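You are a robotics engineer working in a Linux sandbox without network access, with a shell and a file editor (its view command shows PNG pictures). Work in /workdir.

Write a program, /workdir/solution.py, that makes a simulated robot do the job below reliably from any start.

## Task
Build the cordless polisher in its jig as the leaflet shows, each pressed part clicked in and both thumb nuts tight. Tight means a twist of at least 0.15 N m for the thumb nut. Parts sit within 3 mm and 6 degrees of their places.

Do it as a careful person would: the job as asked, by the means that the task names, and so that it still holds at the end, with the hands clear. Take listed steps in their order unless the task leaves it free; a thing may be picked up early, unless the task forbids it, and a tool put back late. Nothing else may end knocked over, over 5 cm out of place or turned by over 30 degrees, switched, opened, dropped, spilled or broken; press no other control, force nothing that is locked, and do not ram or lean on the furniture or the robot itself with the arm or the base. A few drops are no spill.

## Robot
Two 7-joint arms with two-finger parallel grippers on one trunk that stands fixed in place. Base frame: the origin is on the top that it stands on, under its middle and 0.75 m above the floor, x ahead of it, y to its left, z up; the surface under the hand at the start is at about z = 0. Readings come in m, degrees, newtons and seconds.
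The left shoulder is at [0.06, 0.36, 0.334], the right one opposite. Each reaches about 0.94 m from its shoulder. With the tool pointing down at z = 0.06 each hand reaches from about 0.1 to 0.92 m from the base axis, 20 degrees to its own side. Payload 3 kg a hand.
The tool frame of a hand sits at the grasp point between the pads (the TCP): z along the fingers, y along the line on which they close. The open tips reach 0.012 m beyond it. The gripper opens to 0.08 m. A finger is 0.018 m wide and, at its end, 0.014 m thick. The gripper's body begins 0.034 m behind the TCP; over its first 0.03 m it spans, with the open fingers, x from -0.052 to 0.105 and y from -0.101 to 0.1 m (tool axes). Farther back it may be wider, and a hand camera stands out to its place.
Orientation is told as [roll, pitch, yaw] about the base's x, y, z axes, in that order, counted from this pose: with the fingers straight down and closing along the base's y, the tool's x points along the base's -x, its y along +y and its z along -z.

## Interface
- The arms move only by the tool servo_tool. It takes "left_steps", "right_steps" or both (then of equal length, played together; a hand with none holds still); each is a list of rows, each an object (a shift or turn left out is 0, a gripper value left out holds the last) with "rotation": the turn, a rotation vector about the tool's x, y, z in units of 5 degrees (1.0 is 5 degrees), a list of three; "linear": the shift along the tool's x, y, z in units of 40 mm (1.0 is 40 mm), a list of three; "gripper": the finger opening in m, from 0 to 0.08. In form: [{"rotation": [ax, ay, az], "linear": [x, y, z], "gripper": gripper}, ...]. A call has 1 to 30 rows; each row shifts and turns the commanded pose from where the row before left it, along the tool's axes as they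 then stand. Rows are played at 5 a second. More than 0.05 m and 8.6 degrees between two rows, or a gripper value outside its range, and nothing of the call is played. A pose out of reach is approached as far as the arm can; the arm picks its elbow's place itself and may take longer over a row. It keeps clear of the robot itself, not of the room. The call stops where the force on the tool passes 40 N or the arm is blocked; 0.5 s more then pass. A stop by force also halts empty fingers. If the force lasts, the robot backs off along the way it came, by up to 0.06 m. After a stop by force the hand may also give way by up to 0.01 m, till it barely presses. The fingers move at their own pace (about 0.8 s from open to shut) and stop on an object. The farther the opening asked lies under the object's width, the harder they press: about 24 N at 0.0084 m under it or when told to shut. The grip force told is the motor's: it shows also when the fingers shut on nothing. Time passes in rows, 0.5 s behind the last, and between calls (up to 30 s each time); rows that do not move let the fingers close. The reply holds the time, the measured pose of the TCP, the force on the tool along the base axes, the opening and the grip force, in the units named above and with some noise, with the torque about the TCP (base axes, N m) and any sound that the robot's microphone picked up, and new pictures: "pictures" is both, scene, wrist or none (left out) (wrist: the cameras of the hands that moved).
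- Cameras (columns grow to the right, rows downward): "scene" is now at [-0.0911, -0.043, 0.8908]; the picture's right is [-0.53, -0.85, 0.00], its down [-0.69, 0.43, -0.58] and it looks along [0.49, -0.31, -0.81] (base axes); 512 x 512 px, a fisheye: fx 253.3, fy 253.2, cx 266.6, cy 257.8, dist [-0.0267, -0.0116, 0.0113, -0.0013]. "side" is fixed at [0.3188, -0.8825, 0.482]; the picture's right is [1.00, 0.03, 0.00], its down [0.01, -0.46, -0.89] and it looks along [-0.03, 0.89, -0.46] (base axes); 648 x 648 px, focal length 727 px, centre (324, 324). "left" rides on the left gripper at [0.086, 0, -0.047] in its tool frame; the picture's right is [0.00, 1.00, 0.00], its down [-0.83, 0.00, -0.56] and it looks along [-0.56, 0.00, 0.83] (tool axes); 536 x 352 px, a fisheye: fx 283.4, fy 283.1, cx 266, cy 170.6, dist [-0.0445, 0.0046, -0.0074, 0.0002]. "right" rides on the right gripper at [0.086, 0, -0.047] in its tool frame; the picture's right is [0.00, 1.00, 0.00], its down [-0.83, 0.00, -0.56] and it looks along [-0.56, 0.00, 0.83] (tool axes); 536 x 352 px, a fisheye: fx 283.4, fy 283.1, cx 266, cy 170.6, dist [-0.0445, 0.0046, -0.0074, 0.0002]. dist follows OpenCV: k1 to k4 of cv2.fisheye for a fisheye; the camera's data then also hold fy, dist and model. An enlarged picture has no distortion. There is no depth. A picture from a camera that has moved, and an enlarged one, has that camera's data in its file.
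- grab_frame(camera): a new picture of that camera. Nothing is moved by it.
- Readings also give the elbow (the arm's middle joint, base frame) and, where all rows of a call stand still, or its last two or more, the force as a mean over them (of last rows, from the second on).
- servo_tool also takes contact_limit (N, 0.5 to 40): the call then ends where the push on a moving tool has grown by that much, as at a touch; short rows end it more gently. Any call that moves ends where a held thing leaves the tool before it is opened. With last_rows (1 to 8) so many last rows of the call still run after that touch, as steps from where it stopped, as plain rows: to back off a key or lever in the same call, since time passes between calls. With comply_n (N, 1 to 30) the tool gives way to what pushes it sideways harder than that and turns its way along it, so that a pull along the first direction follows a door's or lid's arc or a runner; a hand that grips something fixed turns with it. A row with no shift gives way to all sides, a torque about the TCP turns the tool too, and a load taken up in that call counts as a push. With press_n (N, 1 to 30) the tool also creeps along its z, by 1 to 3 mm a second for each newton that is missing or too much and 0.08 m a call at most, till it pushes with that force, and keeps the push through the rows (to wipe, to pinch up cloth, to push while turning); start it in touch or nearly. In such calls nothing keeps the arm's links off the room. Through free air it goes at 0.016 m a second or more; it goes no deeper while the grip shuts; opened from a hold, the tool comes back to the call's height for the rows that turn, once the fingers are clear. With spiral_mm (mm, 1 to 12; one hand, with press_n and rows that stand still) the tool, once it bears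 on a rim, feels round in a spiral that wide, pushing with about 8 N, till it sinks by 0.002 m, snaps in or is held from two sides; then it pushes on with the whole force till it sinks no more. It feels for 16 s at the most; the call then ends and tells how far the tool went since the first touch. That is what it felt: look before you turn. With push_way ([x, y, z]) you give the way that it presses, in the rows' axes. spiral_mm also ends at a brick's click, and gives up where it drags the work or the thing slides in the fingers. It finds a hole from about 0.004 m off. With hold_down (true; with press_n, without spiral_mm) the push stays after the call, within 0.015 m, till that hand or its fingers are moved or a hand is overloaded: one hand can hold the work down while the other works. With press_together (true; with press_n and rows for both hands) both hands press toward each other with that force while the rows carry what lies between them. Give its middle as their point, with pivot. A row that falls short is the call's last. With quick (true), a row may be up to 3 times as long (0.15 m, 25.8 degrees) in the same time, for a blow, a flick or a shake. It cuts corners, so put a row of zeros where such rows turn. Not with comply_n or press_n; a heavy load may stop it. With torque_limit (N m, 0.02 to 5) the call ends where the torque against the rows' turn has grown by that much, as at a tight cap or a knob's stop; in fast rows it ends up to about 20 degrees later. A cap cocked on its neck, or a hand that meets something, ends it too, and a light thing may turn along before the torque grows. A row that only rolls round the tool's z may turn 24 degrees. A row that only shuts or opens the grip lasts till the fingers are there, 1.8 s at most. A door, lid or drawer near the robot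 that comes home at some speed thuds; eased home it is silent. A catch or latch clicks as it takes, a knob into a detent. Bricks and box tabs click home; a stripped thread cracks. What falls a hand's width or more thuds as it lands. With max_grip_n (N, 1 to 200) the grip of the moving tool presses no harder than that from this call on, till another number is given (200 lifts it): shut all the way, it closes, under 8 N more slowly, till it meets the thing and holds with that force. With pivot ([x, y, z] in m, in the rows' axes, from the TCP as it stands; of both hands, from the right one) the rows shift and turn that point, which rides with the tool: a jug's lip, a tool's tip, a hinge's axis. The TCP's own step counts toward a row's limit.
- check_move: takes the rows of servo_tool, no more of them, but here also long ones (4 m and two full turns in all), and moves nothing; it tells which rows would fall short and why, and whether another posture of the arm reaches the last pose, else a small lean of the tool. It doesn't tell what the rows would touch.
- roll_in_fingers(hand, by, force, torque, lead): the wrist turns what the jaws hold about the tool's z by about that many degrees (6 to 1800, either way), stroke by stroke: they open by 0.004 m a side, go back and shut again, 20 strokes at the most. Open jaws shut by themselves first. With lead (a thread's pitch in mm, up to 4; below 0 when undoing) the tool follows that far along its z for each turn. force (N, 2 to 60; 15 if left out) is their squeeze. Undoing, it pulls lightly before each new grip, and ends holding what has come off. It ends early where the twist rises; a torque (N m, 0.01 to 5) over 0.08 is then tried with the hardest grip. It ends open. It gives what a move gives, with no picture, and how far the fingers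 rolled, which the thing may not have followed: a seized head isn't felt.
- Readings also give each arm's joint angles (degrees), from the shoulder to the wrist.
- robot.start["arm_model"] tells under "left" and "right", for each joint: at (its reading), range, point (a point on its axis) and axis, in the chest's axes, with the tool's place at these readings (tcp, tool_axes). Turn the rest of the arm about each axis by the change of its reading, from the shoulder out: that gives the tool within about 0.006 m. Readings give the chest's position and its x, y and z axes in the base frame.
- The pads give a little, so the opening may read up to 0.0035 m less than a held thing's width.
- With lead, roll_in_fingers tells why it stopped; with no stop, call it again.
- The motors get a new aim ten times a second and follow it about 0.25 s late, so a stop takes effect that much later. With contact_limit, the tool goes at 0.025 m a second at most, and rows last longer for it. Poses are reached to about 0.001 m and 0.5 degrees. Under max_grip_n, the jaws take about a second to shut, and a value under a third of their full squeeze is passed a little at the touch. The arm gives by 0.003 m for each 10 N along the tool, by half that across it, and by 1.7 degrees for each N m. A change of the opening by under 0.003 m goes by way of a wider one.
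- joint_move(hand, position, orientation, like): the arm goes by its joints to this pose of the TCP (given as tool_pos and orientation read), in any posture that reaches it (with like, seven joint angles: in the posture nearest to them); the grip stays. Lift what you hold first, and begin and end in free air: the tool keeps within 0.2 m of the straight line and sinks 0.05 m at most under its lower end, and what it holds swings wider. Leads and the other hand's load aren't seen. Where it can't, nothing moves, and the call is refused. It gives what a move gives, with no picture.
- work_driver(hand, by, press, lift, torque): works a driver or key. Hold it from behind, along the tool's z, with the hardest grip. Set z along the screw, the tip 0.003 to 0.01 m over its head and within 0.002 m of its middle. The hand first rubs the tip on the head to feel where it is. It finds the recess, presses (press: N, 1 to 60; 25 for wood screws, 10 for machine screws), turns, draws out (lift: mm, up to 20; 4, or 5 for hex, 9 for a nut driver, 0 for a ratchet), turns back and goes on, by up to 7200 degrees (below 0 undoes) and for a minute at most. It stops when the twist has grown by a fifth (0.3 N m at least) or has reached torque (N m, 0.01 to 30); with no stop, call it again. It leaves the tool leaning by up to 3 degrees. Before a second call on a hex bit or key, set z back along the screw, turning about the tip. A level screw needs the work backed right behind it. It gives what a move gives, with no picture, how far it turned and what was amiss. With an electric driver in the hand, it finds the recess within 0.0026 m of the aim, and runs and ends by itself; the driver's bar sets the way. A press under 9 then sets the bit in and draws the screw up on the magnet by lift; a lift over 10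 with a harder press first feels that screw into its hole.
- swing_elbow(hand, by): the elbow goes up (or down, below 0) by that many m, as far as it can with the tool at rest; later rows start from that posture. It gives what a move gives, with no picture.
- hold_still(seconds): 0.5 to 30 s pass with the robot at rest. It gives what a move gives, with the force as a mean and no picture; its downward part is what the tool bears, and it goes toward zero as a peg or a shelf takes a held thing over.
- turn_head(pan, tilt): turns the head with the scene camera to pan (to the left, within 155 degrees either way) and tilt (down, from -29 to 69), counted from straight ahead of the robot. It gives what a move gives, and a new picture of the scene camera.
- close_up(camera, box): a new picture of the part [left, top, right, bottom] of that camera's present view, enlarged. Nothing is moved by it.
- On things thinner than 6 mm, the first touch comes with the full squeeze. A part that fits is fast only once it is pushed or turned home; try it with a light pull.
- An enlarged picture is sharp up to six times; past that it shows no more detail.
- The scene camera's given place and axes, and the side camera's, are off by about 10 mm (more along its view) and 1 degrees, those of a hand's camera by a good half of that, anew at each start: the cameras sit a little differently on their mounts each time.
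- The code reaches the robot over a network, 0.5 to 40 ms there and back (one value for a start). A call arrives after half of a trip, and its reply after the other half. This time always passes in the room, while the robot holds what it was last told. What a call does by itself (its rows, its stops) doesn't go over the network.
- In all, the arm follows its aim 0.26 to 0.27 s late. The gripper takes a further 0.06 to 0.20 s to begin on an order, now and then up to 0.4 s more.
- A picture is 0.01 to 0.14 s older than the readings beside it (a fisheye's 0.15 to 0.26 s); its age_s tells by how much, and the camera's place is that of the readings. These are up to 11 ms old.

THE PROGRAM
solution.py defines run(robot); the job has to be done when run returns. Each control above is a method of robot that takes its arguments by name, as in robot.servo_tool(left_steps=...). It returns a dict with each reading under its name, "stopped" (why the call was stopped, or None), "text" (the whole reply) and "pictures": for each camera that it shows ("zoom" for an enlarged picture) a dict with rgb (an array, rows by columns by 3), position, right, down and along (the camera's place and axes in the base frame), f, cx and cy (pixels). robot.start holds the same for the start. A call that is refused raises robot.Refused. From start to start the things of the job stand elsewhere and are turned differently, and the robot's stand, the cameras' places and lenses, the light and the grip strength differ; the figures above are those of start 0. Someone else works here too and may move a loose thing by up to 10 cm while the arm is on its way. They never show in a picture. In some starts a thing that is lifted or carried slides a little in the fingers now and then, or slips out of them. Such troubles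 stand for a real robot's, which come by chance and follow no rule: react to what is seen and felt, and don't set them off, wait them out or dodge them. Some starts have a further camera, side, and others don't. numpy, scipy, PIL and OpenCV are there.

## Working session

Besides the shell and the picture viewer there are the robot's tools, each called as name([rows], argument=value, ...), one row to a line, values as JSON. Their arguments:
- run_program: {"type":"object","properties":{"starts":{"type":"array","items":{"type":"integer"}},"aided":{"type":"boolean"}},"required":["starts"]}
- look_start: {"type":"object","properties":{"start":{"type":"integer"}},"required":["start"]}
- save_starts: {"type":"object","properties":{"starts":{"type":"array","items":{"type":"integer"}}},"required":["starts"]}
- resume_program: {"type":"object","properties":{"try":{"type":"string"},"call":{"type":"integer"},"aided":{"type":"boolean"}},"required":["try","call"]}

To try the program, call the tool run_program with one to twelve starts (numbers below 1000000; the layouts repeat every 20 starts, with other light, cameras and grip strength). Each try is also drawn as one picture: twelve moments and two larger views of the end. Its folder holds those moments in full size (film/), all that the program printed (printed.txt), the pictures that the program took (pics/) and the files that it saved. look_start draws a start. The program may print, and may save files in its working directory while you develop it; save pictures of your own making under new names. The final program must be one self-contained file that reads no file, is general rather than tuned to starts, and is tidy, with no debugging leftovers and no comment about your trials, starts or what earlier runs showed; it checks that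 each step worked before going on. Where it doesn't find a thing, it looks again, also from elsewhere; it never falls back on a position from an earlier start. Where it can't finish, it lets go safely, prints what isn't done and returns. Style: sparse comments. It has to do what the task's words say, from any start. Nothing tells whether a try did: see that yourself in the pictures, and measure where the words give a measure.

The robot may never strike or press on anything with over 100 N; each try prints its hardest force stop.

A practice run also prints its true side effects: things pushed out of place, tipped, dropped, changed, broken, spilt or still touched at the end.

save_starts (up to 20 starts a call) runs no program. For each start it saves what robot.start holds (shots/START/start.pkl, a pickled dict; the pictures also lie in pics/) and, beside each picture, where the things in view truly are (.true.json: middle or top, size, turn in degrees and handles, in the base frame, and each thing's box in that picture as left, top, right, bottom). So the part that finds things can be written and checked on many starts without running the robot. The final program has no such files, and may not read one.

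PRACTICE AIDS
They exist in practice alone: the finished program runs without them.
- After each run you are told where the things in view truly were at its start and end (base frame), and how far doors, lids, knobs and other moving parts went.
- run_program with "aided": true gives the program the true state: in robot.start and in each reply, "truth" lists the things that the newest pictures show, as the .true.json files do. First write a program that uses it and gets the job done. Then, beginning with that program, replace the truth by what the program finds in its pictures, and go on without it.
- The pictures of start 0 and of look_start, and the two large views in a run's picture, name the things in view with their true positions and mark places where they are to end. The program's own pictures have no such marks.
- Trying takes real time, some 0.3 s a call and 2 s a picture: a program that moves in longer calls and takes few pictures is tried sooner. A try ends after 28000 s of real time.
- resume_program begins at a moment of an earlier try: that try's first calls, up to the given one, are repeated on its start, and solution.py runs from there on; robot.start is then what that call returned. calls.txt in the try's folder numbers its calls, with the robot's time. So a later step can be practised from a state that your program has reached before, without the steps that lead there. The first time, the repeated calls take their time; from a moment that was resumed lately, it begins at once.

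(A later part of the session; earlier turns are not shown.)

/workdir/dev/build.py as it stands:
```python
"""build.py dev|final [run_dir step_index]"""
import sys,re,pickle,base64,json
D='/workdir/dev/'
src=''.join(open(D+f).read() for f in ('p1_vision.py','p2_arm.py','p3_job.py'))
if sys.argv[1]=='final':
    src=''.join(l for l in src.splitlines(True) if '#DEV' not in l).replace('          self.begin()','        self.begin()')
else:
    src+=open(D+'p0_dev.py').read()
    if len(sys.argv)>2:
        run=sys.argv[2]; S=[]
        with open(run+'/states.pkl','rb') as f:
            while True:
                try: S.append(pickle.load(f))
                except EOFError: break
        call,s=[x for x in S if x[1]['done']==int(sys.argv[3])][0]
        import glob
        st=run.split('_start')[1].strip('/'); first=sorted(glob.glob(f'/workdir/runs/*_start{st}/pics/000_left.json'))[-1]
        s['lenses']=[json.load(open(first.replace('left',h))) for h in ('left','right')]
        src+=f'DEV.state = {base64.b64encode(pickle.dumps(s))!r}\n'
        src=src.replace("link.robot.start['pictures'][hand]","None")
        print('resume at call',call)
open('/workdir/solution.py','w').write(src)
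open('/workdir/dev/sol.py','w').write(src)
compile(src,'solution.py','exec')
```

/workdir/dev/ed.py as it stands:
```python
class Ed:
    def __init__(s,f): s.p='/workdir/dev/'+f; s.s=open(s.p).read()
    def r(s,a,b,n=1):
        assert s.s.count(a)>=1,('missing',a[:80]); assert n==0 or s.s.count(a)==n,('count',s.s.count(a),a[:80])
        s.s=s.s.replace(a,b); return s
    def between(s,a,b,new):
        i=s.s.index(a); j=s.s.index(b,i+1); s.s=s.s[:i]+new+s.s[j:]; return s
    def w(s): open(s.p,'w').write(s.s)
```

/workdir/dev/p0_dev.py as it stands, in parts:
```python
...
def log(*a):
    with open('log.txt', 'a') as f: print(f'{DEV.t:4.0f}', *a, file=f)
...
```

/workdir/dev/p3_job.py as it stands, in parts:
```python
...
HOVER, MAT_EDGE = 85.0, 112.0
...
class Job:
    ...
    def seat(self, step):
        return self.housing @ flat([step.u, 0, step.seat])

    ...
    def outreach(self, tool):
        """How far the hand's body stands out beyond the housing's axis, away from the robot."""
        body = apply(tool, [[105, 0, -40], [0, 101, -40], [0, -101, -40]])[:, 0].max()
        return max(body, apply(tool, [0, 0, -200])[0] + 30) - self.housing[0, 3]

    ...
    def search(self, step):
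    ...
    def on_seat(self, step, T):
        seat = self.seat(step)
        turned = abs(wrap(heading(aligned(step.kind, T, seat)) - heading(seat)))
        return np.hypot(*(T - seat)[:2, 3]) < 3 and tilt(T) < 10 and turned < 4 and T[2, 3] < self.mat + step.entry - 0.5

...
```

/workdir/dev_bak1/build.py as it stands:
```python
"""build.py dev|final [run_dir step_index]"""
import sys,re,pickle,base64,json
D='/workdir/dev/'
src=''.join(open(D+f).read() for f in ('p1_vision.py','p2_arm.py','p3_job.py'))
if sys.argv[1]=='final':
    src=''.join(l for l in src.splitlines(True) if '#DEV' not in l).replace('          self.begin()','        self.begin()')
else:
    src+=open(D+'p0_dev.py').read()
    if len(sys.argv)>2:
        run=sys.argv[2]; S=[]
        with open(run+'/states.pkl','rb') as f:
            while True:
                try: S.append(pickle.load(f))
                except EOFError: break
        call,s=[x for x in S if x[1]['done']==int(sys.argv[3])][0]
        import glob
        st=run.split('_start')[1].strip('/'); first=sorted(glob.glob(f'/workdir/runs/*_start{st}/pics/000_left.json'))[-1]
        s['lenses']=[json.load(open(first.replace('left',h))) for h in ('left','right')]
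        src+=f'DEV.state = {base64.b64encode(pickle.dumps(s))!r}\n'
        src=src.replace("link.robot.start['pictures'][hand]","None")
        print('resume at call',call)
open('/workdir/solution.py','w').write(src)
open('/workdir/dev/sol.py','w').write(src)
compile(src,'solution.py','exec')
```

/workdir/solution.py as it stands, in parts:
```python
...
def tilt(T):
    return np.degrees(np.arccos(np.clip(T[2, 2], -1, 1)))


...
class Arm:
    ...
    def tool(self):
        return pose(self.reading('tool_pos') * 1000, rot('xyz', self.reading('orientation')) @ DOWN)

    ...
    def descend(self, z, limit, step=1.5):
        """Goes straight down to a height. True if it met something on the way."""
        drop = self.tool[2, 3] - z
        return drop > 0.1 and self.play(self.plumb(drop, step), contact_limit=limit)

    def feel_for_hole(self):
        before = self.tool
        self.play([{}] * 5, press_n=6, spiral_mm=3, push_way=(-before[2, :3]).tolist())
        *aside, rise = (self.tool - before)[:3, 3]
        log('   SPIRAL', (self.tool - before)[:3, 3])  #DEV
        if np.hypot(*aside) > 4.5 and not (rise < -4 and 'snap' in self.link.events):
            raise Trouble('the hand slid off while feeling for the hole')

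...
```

View /workdir/runs/037_start21/film.png

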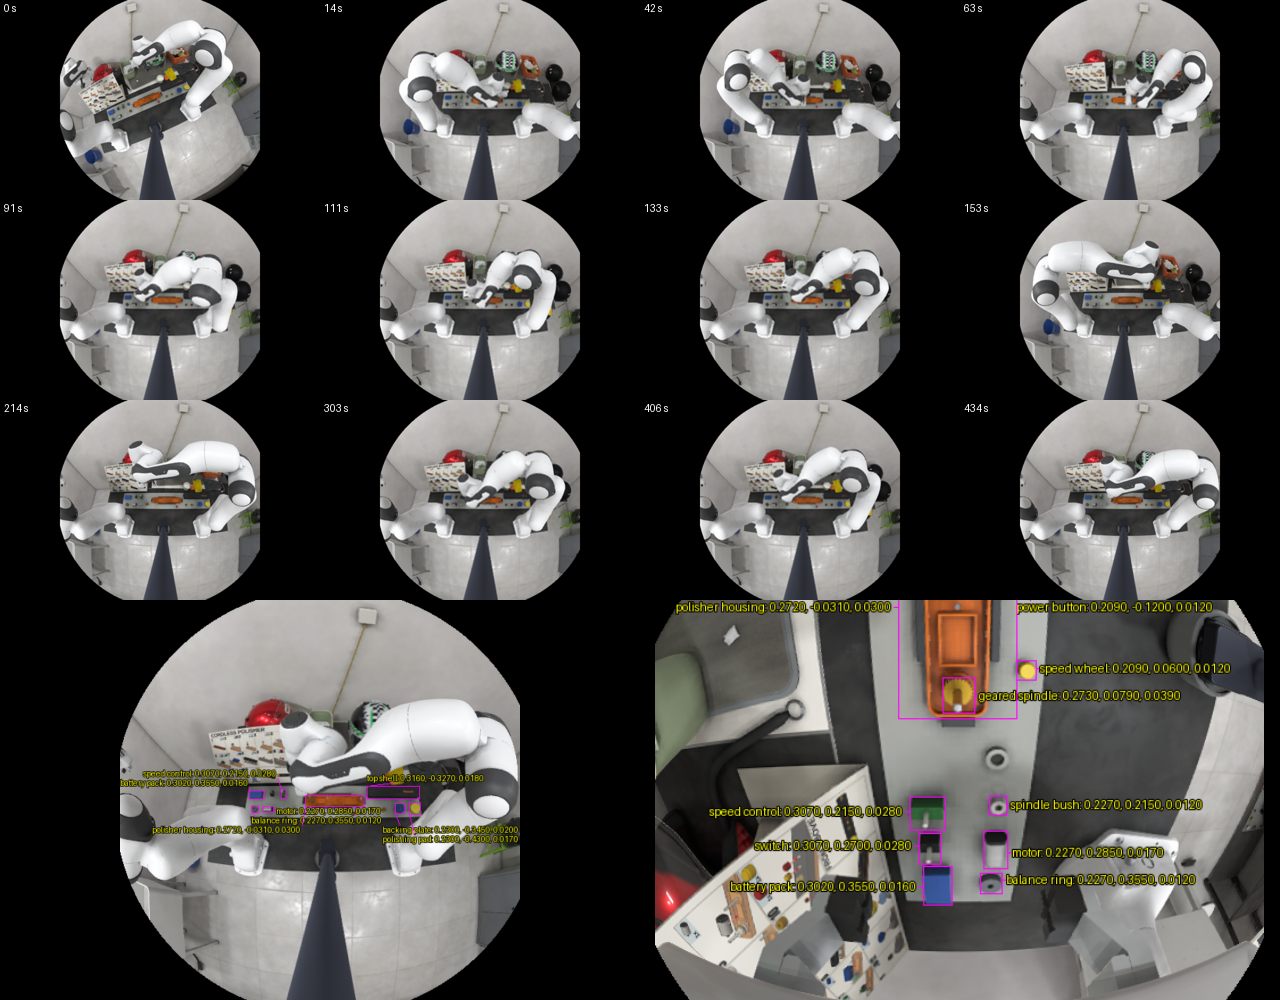

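```bash
cd /workdir; cat > /tmp/ent.py <<'E'
import glob,re,collections
rows=collections.defaultdict(list)
for f in sorted(glob.glob('/workdir/runs/03[0-7]*/log.txt')):
    step=None; L=open(f).read().splitlines()
    for i,l in enumerate(L):
        if ' == ' in l: step=l.split('== ')[1].split(' call')[0]
        m=re.search(r'entry (\S+) (\d+) (True|False) (.*)',l)
        if m:
            rows[step,m[2],m[3]].append(float(m[1]))
            if m[3]=='False' and float(m[1])>-1.5: print(f.split('/')[-2],step,'|',' | '.join(re.sub(r'\s+',' ',x)[:50] for x in L[i:i+5]))
import numpy as np
for k,v in sorted(rows.items(),key=str): print(k,len(v),np.percentile(v,[0,10,50,90,100]).round(1))
E
timeout 60 python /tmp/ent.py | cut -c1-260
```

```text
032_start1 ball bearing |  98 entry -0.1 8 False [ 0.6 -1.5 3.9] |  100 seat 4.5 [-2.4 -1.5 10.1] |  104 settle 0 [ 0.02 -0.77 -0.5 ] |  108 tamp bearing 8 0.2 [-0.1 1.3 0.3] |  108 == geared spindle call 61
032_start11 ball bearing |  102 entry -1.0 4 False [-0.2 -0.5 -0.5] |  102 seat 3.6 [-0.8 0.1 -0.5] |  106 settle 0 [-0.58 -0.32 0.2 ] |  109 tamp bearing 8 -0.3 [-0.1 -0.1 -0.4] |  110 == geared spindle call 63
032_start3 ball bearing |  95 entry -0.4 8 False [-0.4 0.7 2.9] |  97 seat 4.1 [ 1.6 -1.6 4.9] |  101 settle 0 [-0.14 0.44 0.4 ] |  104 tamp bearing 8 -0.2 [-0.2 -0.1 1.2] |  104 == geared spindle call 63
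032_start4 ball bearing |  103 entry -0.1 8 False [-1.8 0.5 3.9] |  105 seat 4.6 [ 0.5 0.2 -0.4] |  109 settle 0 [-0.02 0.64 0.6 ] |  112 tamp bearing 8 -0.2 [-0.2 -0.1 0.4] |  113 == geared spindle call 69
032_start6 ball bearing |  99 entry -1.0 4 False [ 0.1 -1.1 -0.7] |  100 seat 3.9 [ 0.2 0.5 -0.1] |  104 settle 0 [-0.12 0.57 -1.1 ] |  107 tamp bearing 8 0.0 [-0.3 0.4 0.3] |  108 == geared spindle call 61
032_start8 ball bearing |  99 entry -0.4 4 False [-1. -0.5 -1.4] |  100 seat 3.5 [ 0.4 0. -0.2] |  104 settle 0 [0.17 0.11 0.3 ] |  106 tamp bearing 8 -0.1 [ 0.9 -0.3 0.3] |  107 == geared spindle call 63
033_start52 ball bearing |  176 entry -0.2 8 False [-0.3 -1.1 5.3] |  178 seat 4.2 [-4.3 -0.1 10.7] |  182 settle 1 [ 0.75 0.36 -0.3 ] |  185 tamp bearing 8 0.3 [-0.5 0.1 1.5] |  186 == geared spindle call 84
033_start52 geared spindle |  207 entry -0.4 8 False [-0.7 -1.3 7.3] |  210 seat 10.4 [-0.2 0.6 0.8] |  215 *** heard: snap call 105 |  215 SPIRAL [ -1.2 -3. -10.7] |  216 seat -0.4 [-0.6 -2.1 5.6]
033_start53 ball bearing |  180 entry -0.1 8 False [-0.5 -1.1 5. ] |  182 seat 5.8 [2.5 1.4 2.5] |  190 SPIRAL [-0.2 1.6 -2.2] |  190 seat 3.6 [-1.5 -1. 2.5] |  194 settle 0 [ 0.02 0.12 -0.4 ]
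033_start54 ball bearing |  167 entry -0.2 8 False [-1.8 0.6 5.3] |  169 seat 5.7 [-2.8 -2.5 13.1] |  176 SPIRAL [ 0. -1. -2.7] |  176 seat 3.0 [1. 1.5 1.8] |  180 settle 0 [ 0.1 -0.15 0.9 ]
033_start54 power button |  757 entry -0.8 8 False [-0.9 0.7 7.7] |  758 *** heard: pop call 477 |  760 *** heard: snap call 478 |  760 seat -0.5 [ 0.9 -1. 3.3] |  764 placed 0.98 [-0.04 -0.51] 0.00 app 1.00 
033_start56 ball bearing |  174 entry -0.8 8 False [ 0.7 -0.8 3.4] |  174 seat 3.9 [ 2.7 -0.5 3.8] |  178 settle 0 [-0.08 0.05 -0.3 ] |  181 tamp bearing 8 0.0 [0.5 0. 0.4] |  182 == geared spindle call 80
033_start59 ball bearing |  178 entry -0.2 8 False [ 0.7 -0.7 1.8] |  180 seat 5.1 [-0.3 -1.8 3.1] |  196 SPIRAL [-2. -1.2 -2. ] |  196 seat 3.1 [-2.6 -0.3 5.8] |  202 settle 2 [ 0.14 0.04 -0.4 ]
033_start60 ball bearing |  181 entry -0.2 8 False [-0.3 0.1 4.8] |  182 seat 5.0 [-2.5 -1.2 11.3] |  187 settle 0 [ 0.34 -0.48 0.5 ] |  190 tamp bearing 8 -0.1 [0.7 1.4 0.9] |  190 == geared spindle call 79
035_start11 None |  102 entry 0.1 8 False [-0.4 1. 2.1] |  104 seat 4.7 [-0.3 -0.8 -0.4] |  108 settle 0 [-0.68 0.16 0.3 ] |  110 tamp bearing 8 -0.0 [ 0.2 -0.1 -0.5] |  115 housing 0.76 [272.13 -30.29 5.8 ] 89.76
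035_start4 None |  103 entry -0.1 8 False [-0.1 1.2 3.6] |  104 seat 3.6 [-0.9 -0.5 0.1] |  107 settle 0 [-0.53 0.01 -0.5 ] |  110 tamp bearing 8 0.3 [-0.4 -0.8 0.8] |  115 housing 0.84 [271.65 -29.06 6. ] 89.87
035_start5 None |  104 entry -0.9 8 False [-1.1 0.2 2.8] |  105 seat 4.1 [-1.7 -0.3 4.2] |  109 settle 0 [ 0.1 -0.79 -0.1 ] |  112 tamp bearing 8 -0.1 [ 0.4 -0.2 0.6] |  117 housing 0.76 [271.79 -29.93 6.2 ] 89.92
036_start11 friction 15 8 25 |  68 entry -1.3 4 False [-0.1 0.3 -0.8] |  69 seat 3.5 [-0.1 -0.2 -0.5] |  74 settle 1 [-0.39 -0.28 0.5 ] |  76 tamp bearing 8 0.2 [-0.1 -0.6 0.3] |  77 plan [120. 0.] [232. 155. 52.1] False 22.0 tri
036_start6 friction 200 6 25 |  73 entry -0.8 8 False [-1.5 -1.7 5.4] |  74 seat 4.4 [-2.6 -0.2 8.5] |  80 settle 2 [ 0.26 0.25 -0.3 ] |  83 tamp bearing 8 0.1 [ 0.3 0.3 -0.3] |  84 plan [120. 0.] [232. 155. 52.] False 22.0 trie
036_start8 friction 4 3 25 |  68 entry 0.2 8 False [ 1.1 -0.8 4.4] |  70 seat 5.2 [-0.1 -3.7 14.6] |  79 SPIRAL [ 0.4 -2.3 -2.2] |  79 seat 3.0 [0.4 1.6 0.4] |  83 settle 0 [ 0.47 0.41 -0.1 ]
036_start9 friction 8 6 35 |  67 entry -0.5 8 False [ 0. -0.9 4.5] |  68 seat 4.1 [-2.3 -0.5 6.2] |  72 settle 0 [ 0.1 -0.27 0.4 ] |  75 tamp bearing 8 -0.2 [-0.4 0.1 1.5] |  76 plan [120. 0.] [232. 155. 52.3] False 22.0 tri
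037_start14 ball bearing |  107 entry -1.3 8 False [ 0.3 0.5 -0.4] |  108 seat 3.0 [ 0. 0.2 -0.7] |  112 settle 0 [ 0.12 -0.11 0.3 ] |  115 tamp bearing 8 -0.4 [-0.9 0.6 -0.1] |  115 == geared spindle call 68
037_start17 ball bearing |  100 entry 0.0 8 False [-0.9 1.5 3.1] |  102 seat 3.7 [-2.7 -1.3 6.4] |  108 settle 1 [-0.26 -0.5 -0.1 ] |  111 tamp bearing 8 0.2 [-0.2 -0.7 0.6] |  116 plan [120. 0.] [232. 155. 52.] False 22.0 tri
037_start18 ball bearing |  106 entry -0.3 8 False [-1.1 -1.5 5.4] |  108 seat 2.7 [-1. -0.3 1.1] |  111 settle 0 [ 0.68 -0.25 -0. ] |  114 tamp bearing 8 -0.1 [-0.1 0.7 1.2] |  114 plan [120. 0.] [232. 155. 52.3] False 22.0 tr
037_start21 ball bearing |  112 entry -0.3 8 False [-1.4 -0.9 4.3] |  113 seat 3.1 [-2.2 -1.5 6.3] |  117 settle 0 [0.26 0.11 0.5 ] |  119 tamp bearing 8 5.7 [-0.1 0. 0.7] |  121 tamp bearing 14 5.6 [-0.5 -0.5 1. ]
037_start22 ball bearing |  106 entry -0.1 8 False [-0.6 0.5 4.3] |  108 seat 4.2 [-2.1 0. 7.1] |  112 settle 0 [-0.11 -0.33 0.3 ] |  115 tamp bearing 8 -0.1 [0.4 0.5 0.6] |  116 == geared spindle call 67
037_start23 ball bearing |  105 entry -1.3 4 False [ 0.4 -0.7 0.4] |  107 seat 3.6 [ 0. 0.4 -0.3] |  110 settle 0 [ 0.48 -0.2 0.6 ] |  113 tamp bearing 8 -0.2 [ 0.3 -0.2 0. ] |  114 == geared spindle call 64
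('GIVE UP INVERTING', '4', 'True') 1 [2.7 2.7 2.7 2.7 2.7]
('GIVE UP INVERTING', '8', 'True') 1 [1.7 1.7 1.7 1.7 1.7]
('INVERTED 226', '4', 'True') 1 [-1.2 -1.2 -1.2 -1.2 -1.2]
('INVERTED 226', '8', 'False') 1 [-3. -3. -3. -3. -3.]
('INVERTED 308', '4', 'True') 1 [-1.4 -1.4 -1.4 -1.4 -1.4]
('INVERTED 308', '8', 'False') 1 [-2.7 -2.7 -2.7 -2.7 -2.7]
('backing plate', '4', 'False') 9 [-4.5 -4.3 -4.  -2.7 -2.2]
('backing plate', '4', 'True') 4 [-1.  -0.9 -0.7  0.   0.3]
('backing plate', '8', 'False') 1 [-4.2 -4.2 -4.2 -4.2 -4.2]
('backing plate', '8', 'True') 3 [-1.5 -1.5 -1.3 -0.   0.3]
('balance ring', '4', 'False') 8 [-4.3 -4.2 -3.3 -3.1 -2.9]
('balance ring', '4', 'True') 4 [-1.7 -1.5 -0.9 -0.7 -0.6]
('balance ring', '8', 'False') 2 [-3.8 -3.8 -3.6 -3.4 -3.4]
('balance ring', '8', 'True') 1 [-1.6 -1.6 -1.6 -1.6 -1.6]
('ball bearing', '4', 'False') 13 [-3.1 -2.9 -2.  -1.  -0.4]
('ball bearing', '4', 'True') 21 [-2.2 -0.4 -0.1  0.1  0.2]
('ball bearing', '8', 'False') 20 [-2.6 -1.9 -0.3 -0.1  0. ]
('battery pack', '4', 'False') 9 [-5.  -4.5 -3.8 -2.6 -2.6]
('battery pack', '4', 'True') 3 [-2.6 -2.6 -2.5 -1.9 -1.8]
('first thumb nut', '4', 'False') 3 [-4.4 -4.3 -4.1 -4.  -4. ]
('first thumb nut', '4', 'True') 10 [-4.4 -4.3 -2.6 -0.7 -0.5]
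('first thumb nut', '8', 'False') 2 [-4.2 -4.2 -4.2 -4.2 -4.2]
('first thumb nut', '8', 'True') 3 [-4.2 -4.2 -4.  -3.9 -3.9]
('friction 15 8 25', '4', 'False') 1 [-1.3 -1.3 -1.3 -1.3 -1.3]
('friction 200 6 25', '4', 'True') 1 [0.1 0.1 0.1 0.1 0.1]
('friction 200 6 25', '8', 'False') 1 [-0.8 -0.8 -0.8 -0.8 -0.8]
('friction 4 3 25', '4', 'True') 1 [0.3 0.3 0.3 0.3 0.3]
('friction 4 3 25', '8', 'False') 1 [0.2 0.2 0.2 0.2 0.2]
('friction 4 3 35', '4', 'True') 1 [-2.4 -2.4 -2.4 -2.4 -2.4]
('friction 8 6 35', '4', 'True') 1 [-0.3 -0.3 -0.3 -0.3 -0.3]
('friction 8 6 35', '8', 'False') 1 [-0.5 -0.5 -0.5 -0.5 -0.5]
('geared spindle', '4', 'False') 25 [-4.9 -4.7 -3.9 -2.9 -2.8]
('geared spindle', '4', 'True') 8 [-1.3 -1.1 -0.5  1.2  4.1]
('geared spindle', '8', 'False') 6 [-4.5 -4.1 -3.4 -1.8 -0.4]
('geared spindle', '8', 'True') 2 [-1.6 -1.   1.2  3.5  4.1]
('motor', '4', 'False') 12 [-4.8 -4.5 -3.6 -3.  -2.9]
('motor', '4', 'True') 7 [-0.4 -0.3 -0.1  0.   0.1]
('polishing pad', '4', 'False') 11 [-5.2 -4.9 -4.4 -3.  -2.9]
('power button', '4', 'False') 16 [-5.4 -4.7 -3.8 -2.8 -2.4]
('power button', '4', 'True') 1 [-0.5 -0.5 -0.5 -0.5 -0.5]
('power button', '8', 'False') 1 [-0.8 -0.8 -0.8 -0.8 -0.8]
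('second thumb nut', '4', 'False') 12 [-4.4 -4.2 -4.  -3.5 -3.2]
('second thumb nut', '4', 'True') 15 [-4.3 -4.3 -0.5  4.6  4.9]
('second thumb nut', '8', 'False') 2 [-4.2 -4.2 -4.1 -4.  -4. ]
('second thumb nut', '8', 'True') 6 [4.  4.  4.2 4.6 4.7]
('speed control', '4', 'False') 10 [-5.  -4.6 -4.3 -3.6 -3.4]
('speed control', '4', 'True') 9 [-1.5 -1.1 -0.7  0.   0.2]
('speed control', '8', 'False') 7 [-4.5 -4.4 -3.6 -2.8 -2.6]
('speed control', '8', 'True') 2 [-0.1 -0.1 -0.  -0.   0. ]
('speed wheel', '4', 'False') 16 [-5.  -4.7 -4.  -3.3 -2.9]
('speed wheel', '4', 'True') 3 [-3.6 -3.1 -1.2 -0.6 -0.4]
('speed wheel', '8', 'False') 2 [-5.  -4.8 -3.9 -3.  -2.8]
('spindle bush', '4', 'False') 7 [-4.8 -4.6 -4.1 -3.3 -3.2]
('spindle bush', '4', 'True') 5 [-1.5 -1.5 -1.4 -0.8 -0.7]
('spindle bush', '8', 'False') 2 [-1.8 -1.8 -1.8 -1.7 -1.7]
('spindle bush', '8', 'True') 3 [-1.5 -1.4 -0.9 -0.9 -0.9]
('switch', '4', 'False') 13 [-4.7 -4.5 -3.8 -3.3 -3. ]
('switch', '4', 'True') 6 [-1.5 -1.4 -1.1 -0.2  0.6]
('switch', '8', 'False') 4 [-4.9 -4.6 -3.6 -2.9 -2.8]
('switch', '8', 'True') 2 [-1.1 -1.1 -1.1 -1.1 -1.1]
('top shell', '4', 'False') 20 [-5.8 -5.  -4.  -3.3 -2.6]
(None, '4', 'False') 8 [-4.8 -4.7 -4.1 -2.8 -2.3]
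(None, '4', 'True') 16 [-1.5 -1.2 -0.2  2.2  5.9]
(None, '8', 'False') 7 [-3.3 -3.  -1.6 -0.   0.1]
(None, '8', 'True') 2 [4.4 4.6 5.2 5.9 6.1]
```

```bash
cd /workdir/dev; cat > /tmp/e9.py <<'E'
from ed import Ed
e=Ed('p3_job.py')
e.r("""            arm.descend(top[2] - 6, limit)
            proud""","""            arm.descend(top[2] - 6, limit)
            if step.kind == 'bearing' and arm.tool[2, 3] > top[2] + 2.5:  # cocked on the rim of its seat
                arm.feel_for_hole()
            proud""")
e.r("""        return np.hypot(*(T - seat)[:2, 3]) < 3 and tilt(T) < 10 and turned < 4 and T[2, 3] < self.mat + step.entry - 0.5
""","""        level = tilt(T) < (16 if step.kind == 'bearing' else 10)
        return np.hypot(*(T - seat)[:2, 3]) < 3 and level and turned < 4 and T[2, 3] < self.mat + step.entry - 0.5
""")
e.r("""        if not self.on_seat(step, T) or step is self.stuck and step.kind not in ('nut', 'plate'):
""","""        jammed = step is self.stuck and (T - self.seat(step))[2, 3] > 1.2
        if not self.on_seat(step, T) or jammed and step.kind not in ('bearing', 'nut', 'plate'):
""")
e.r("""                cost += max(0, 7 - room) + abs(twist""","""                cost += max(0, 7 - room, 14 - 4 * room) + abs(twist""")
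e.r(""" + (14 - spare) / 3 + max(0, self.outreach(tool) - MAT_EDGE) / 20
                cost += 5 * sum(""",""" + (14 - spare) / 3
                cost += max(0, self.outreach(tool) - MAT_EDGE) / 20
                cost += 12 * sum(""")
e.r("""        easy = 26 if step.kind == 'spindle' else 15
""","""        easy, most, fall = (26, 41, 1) if step.kind == 'spindle' else (15, max(now - 55, 30), 16)
""")
e.r("""left < max(now - 55, easy + 15) and drop < (1 if step.kind == 'spindle' else 16):""","""left < most and drop < fall:""")
e.w()
E
PYTHONPATH=. python /tmp/e9.py; cd ..; python dev/build.py dev; python -m pyflakes solution.py 2>&1 | head; grep -n "self.failed" dev/p3_job.py
```

```text
python3.13: No module named pyflakes
106:        self.failed = []      # grasps that came to nothing
499:                cost += 12 * sum(near(tool, other) and abs(tool - other)[:3, :3].max() < 0.3 for other in self.failed)
526:            self.failed.append(tool)
549:            self.failed.clear()
```

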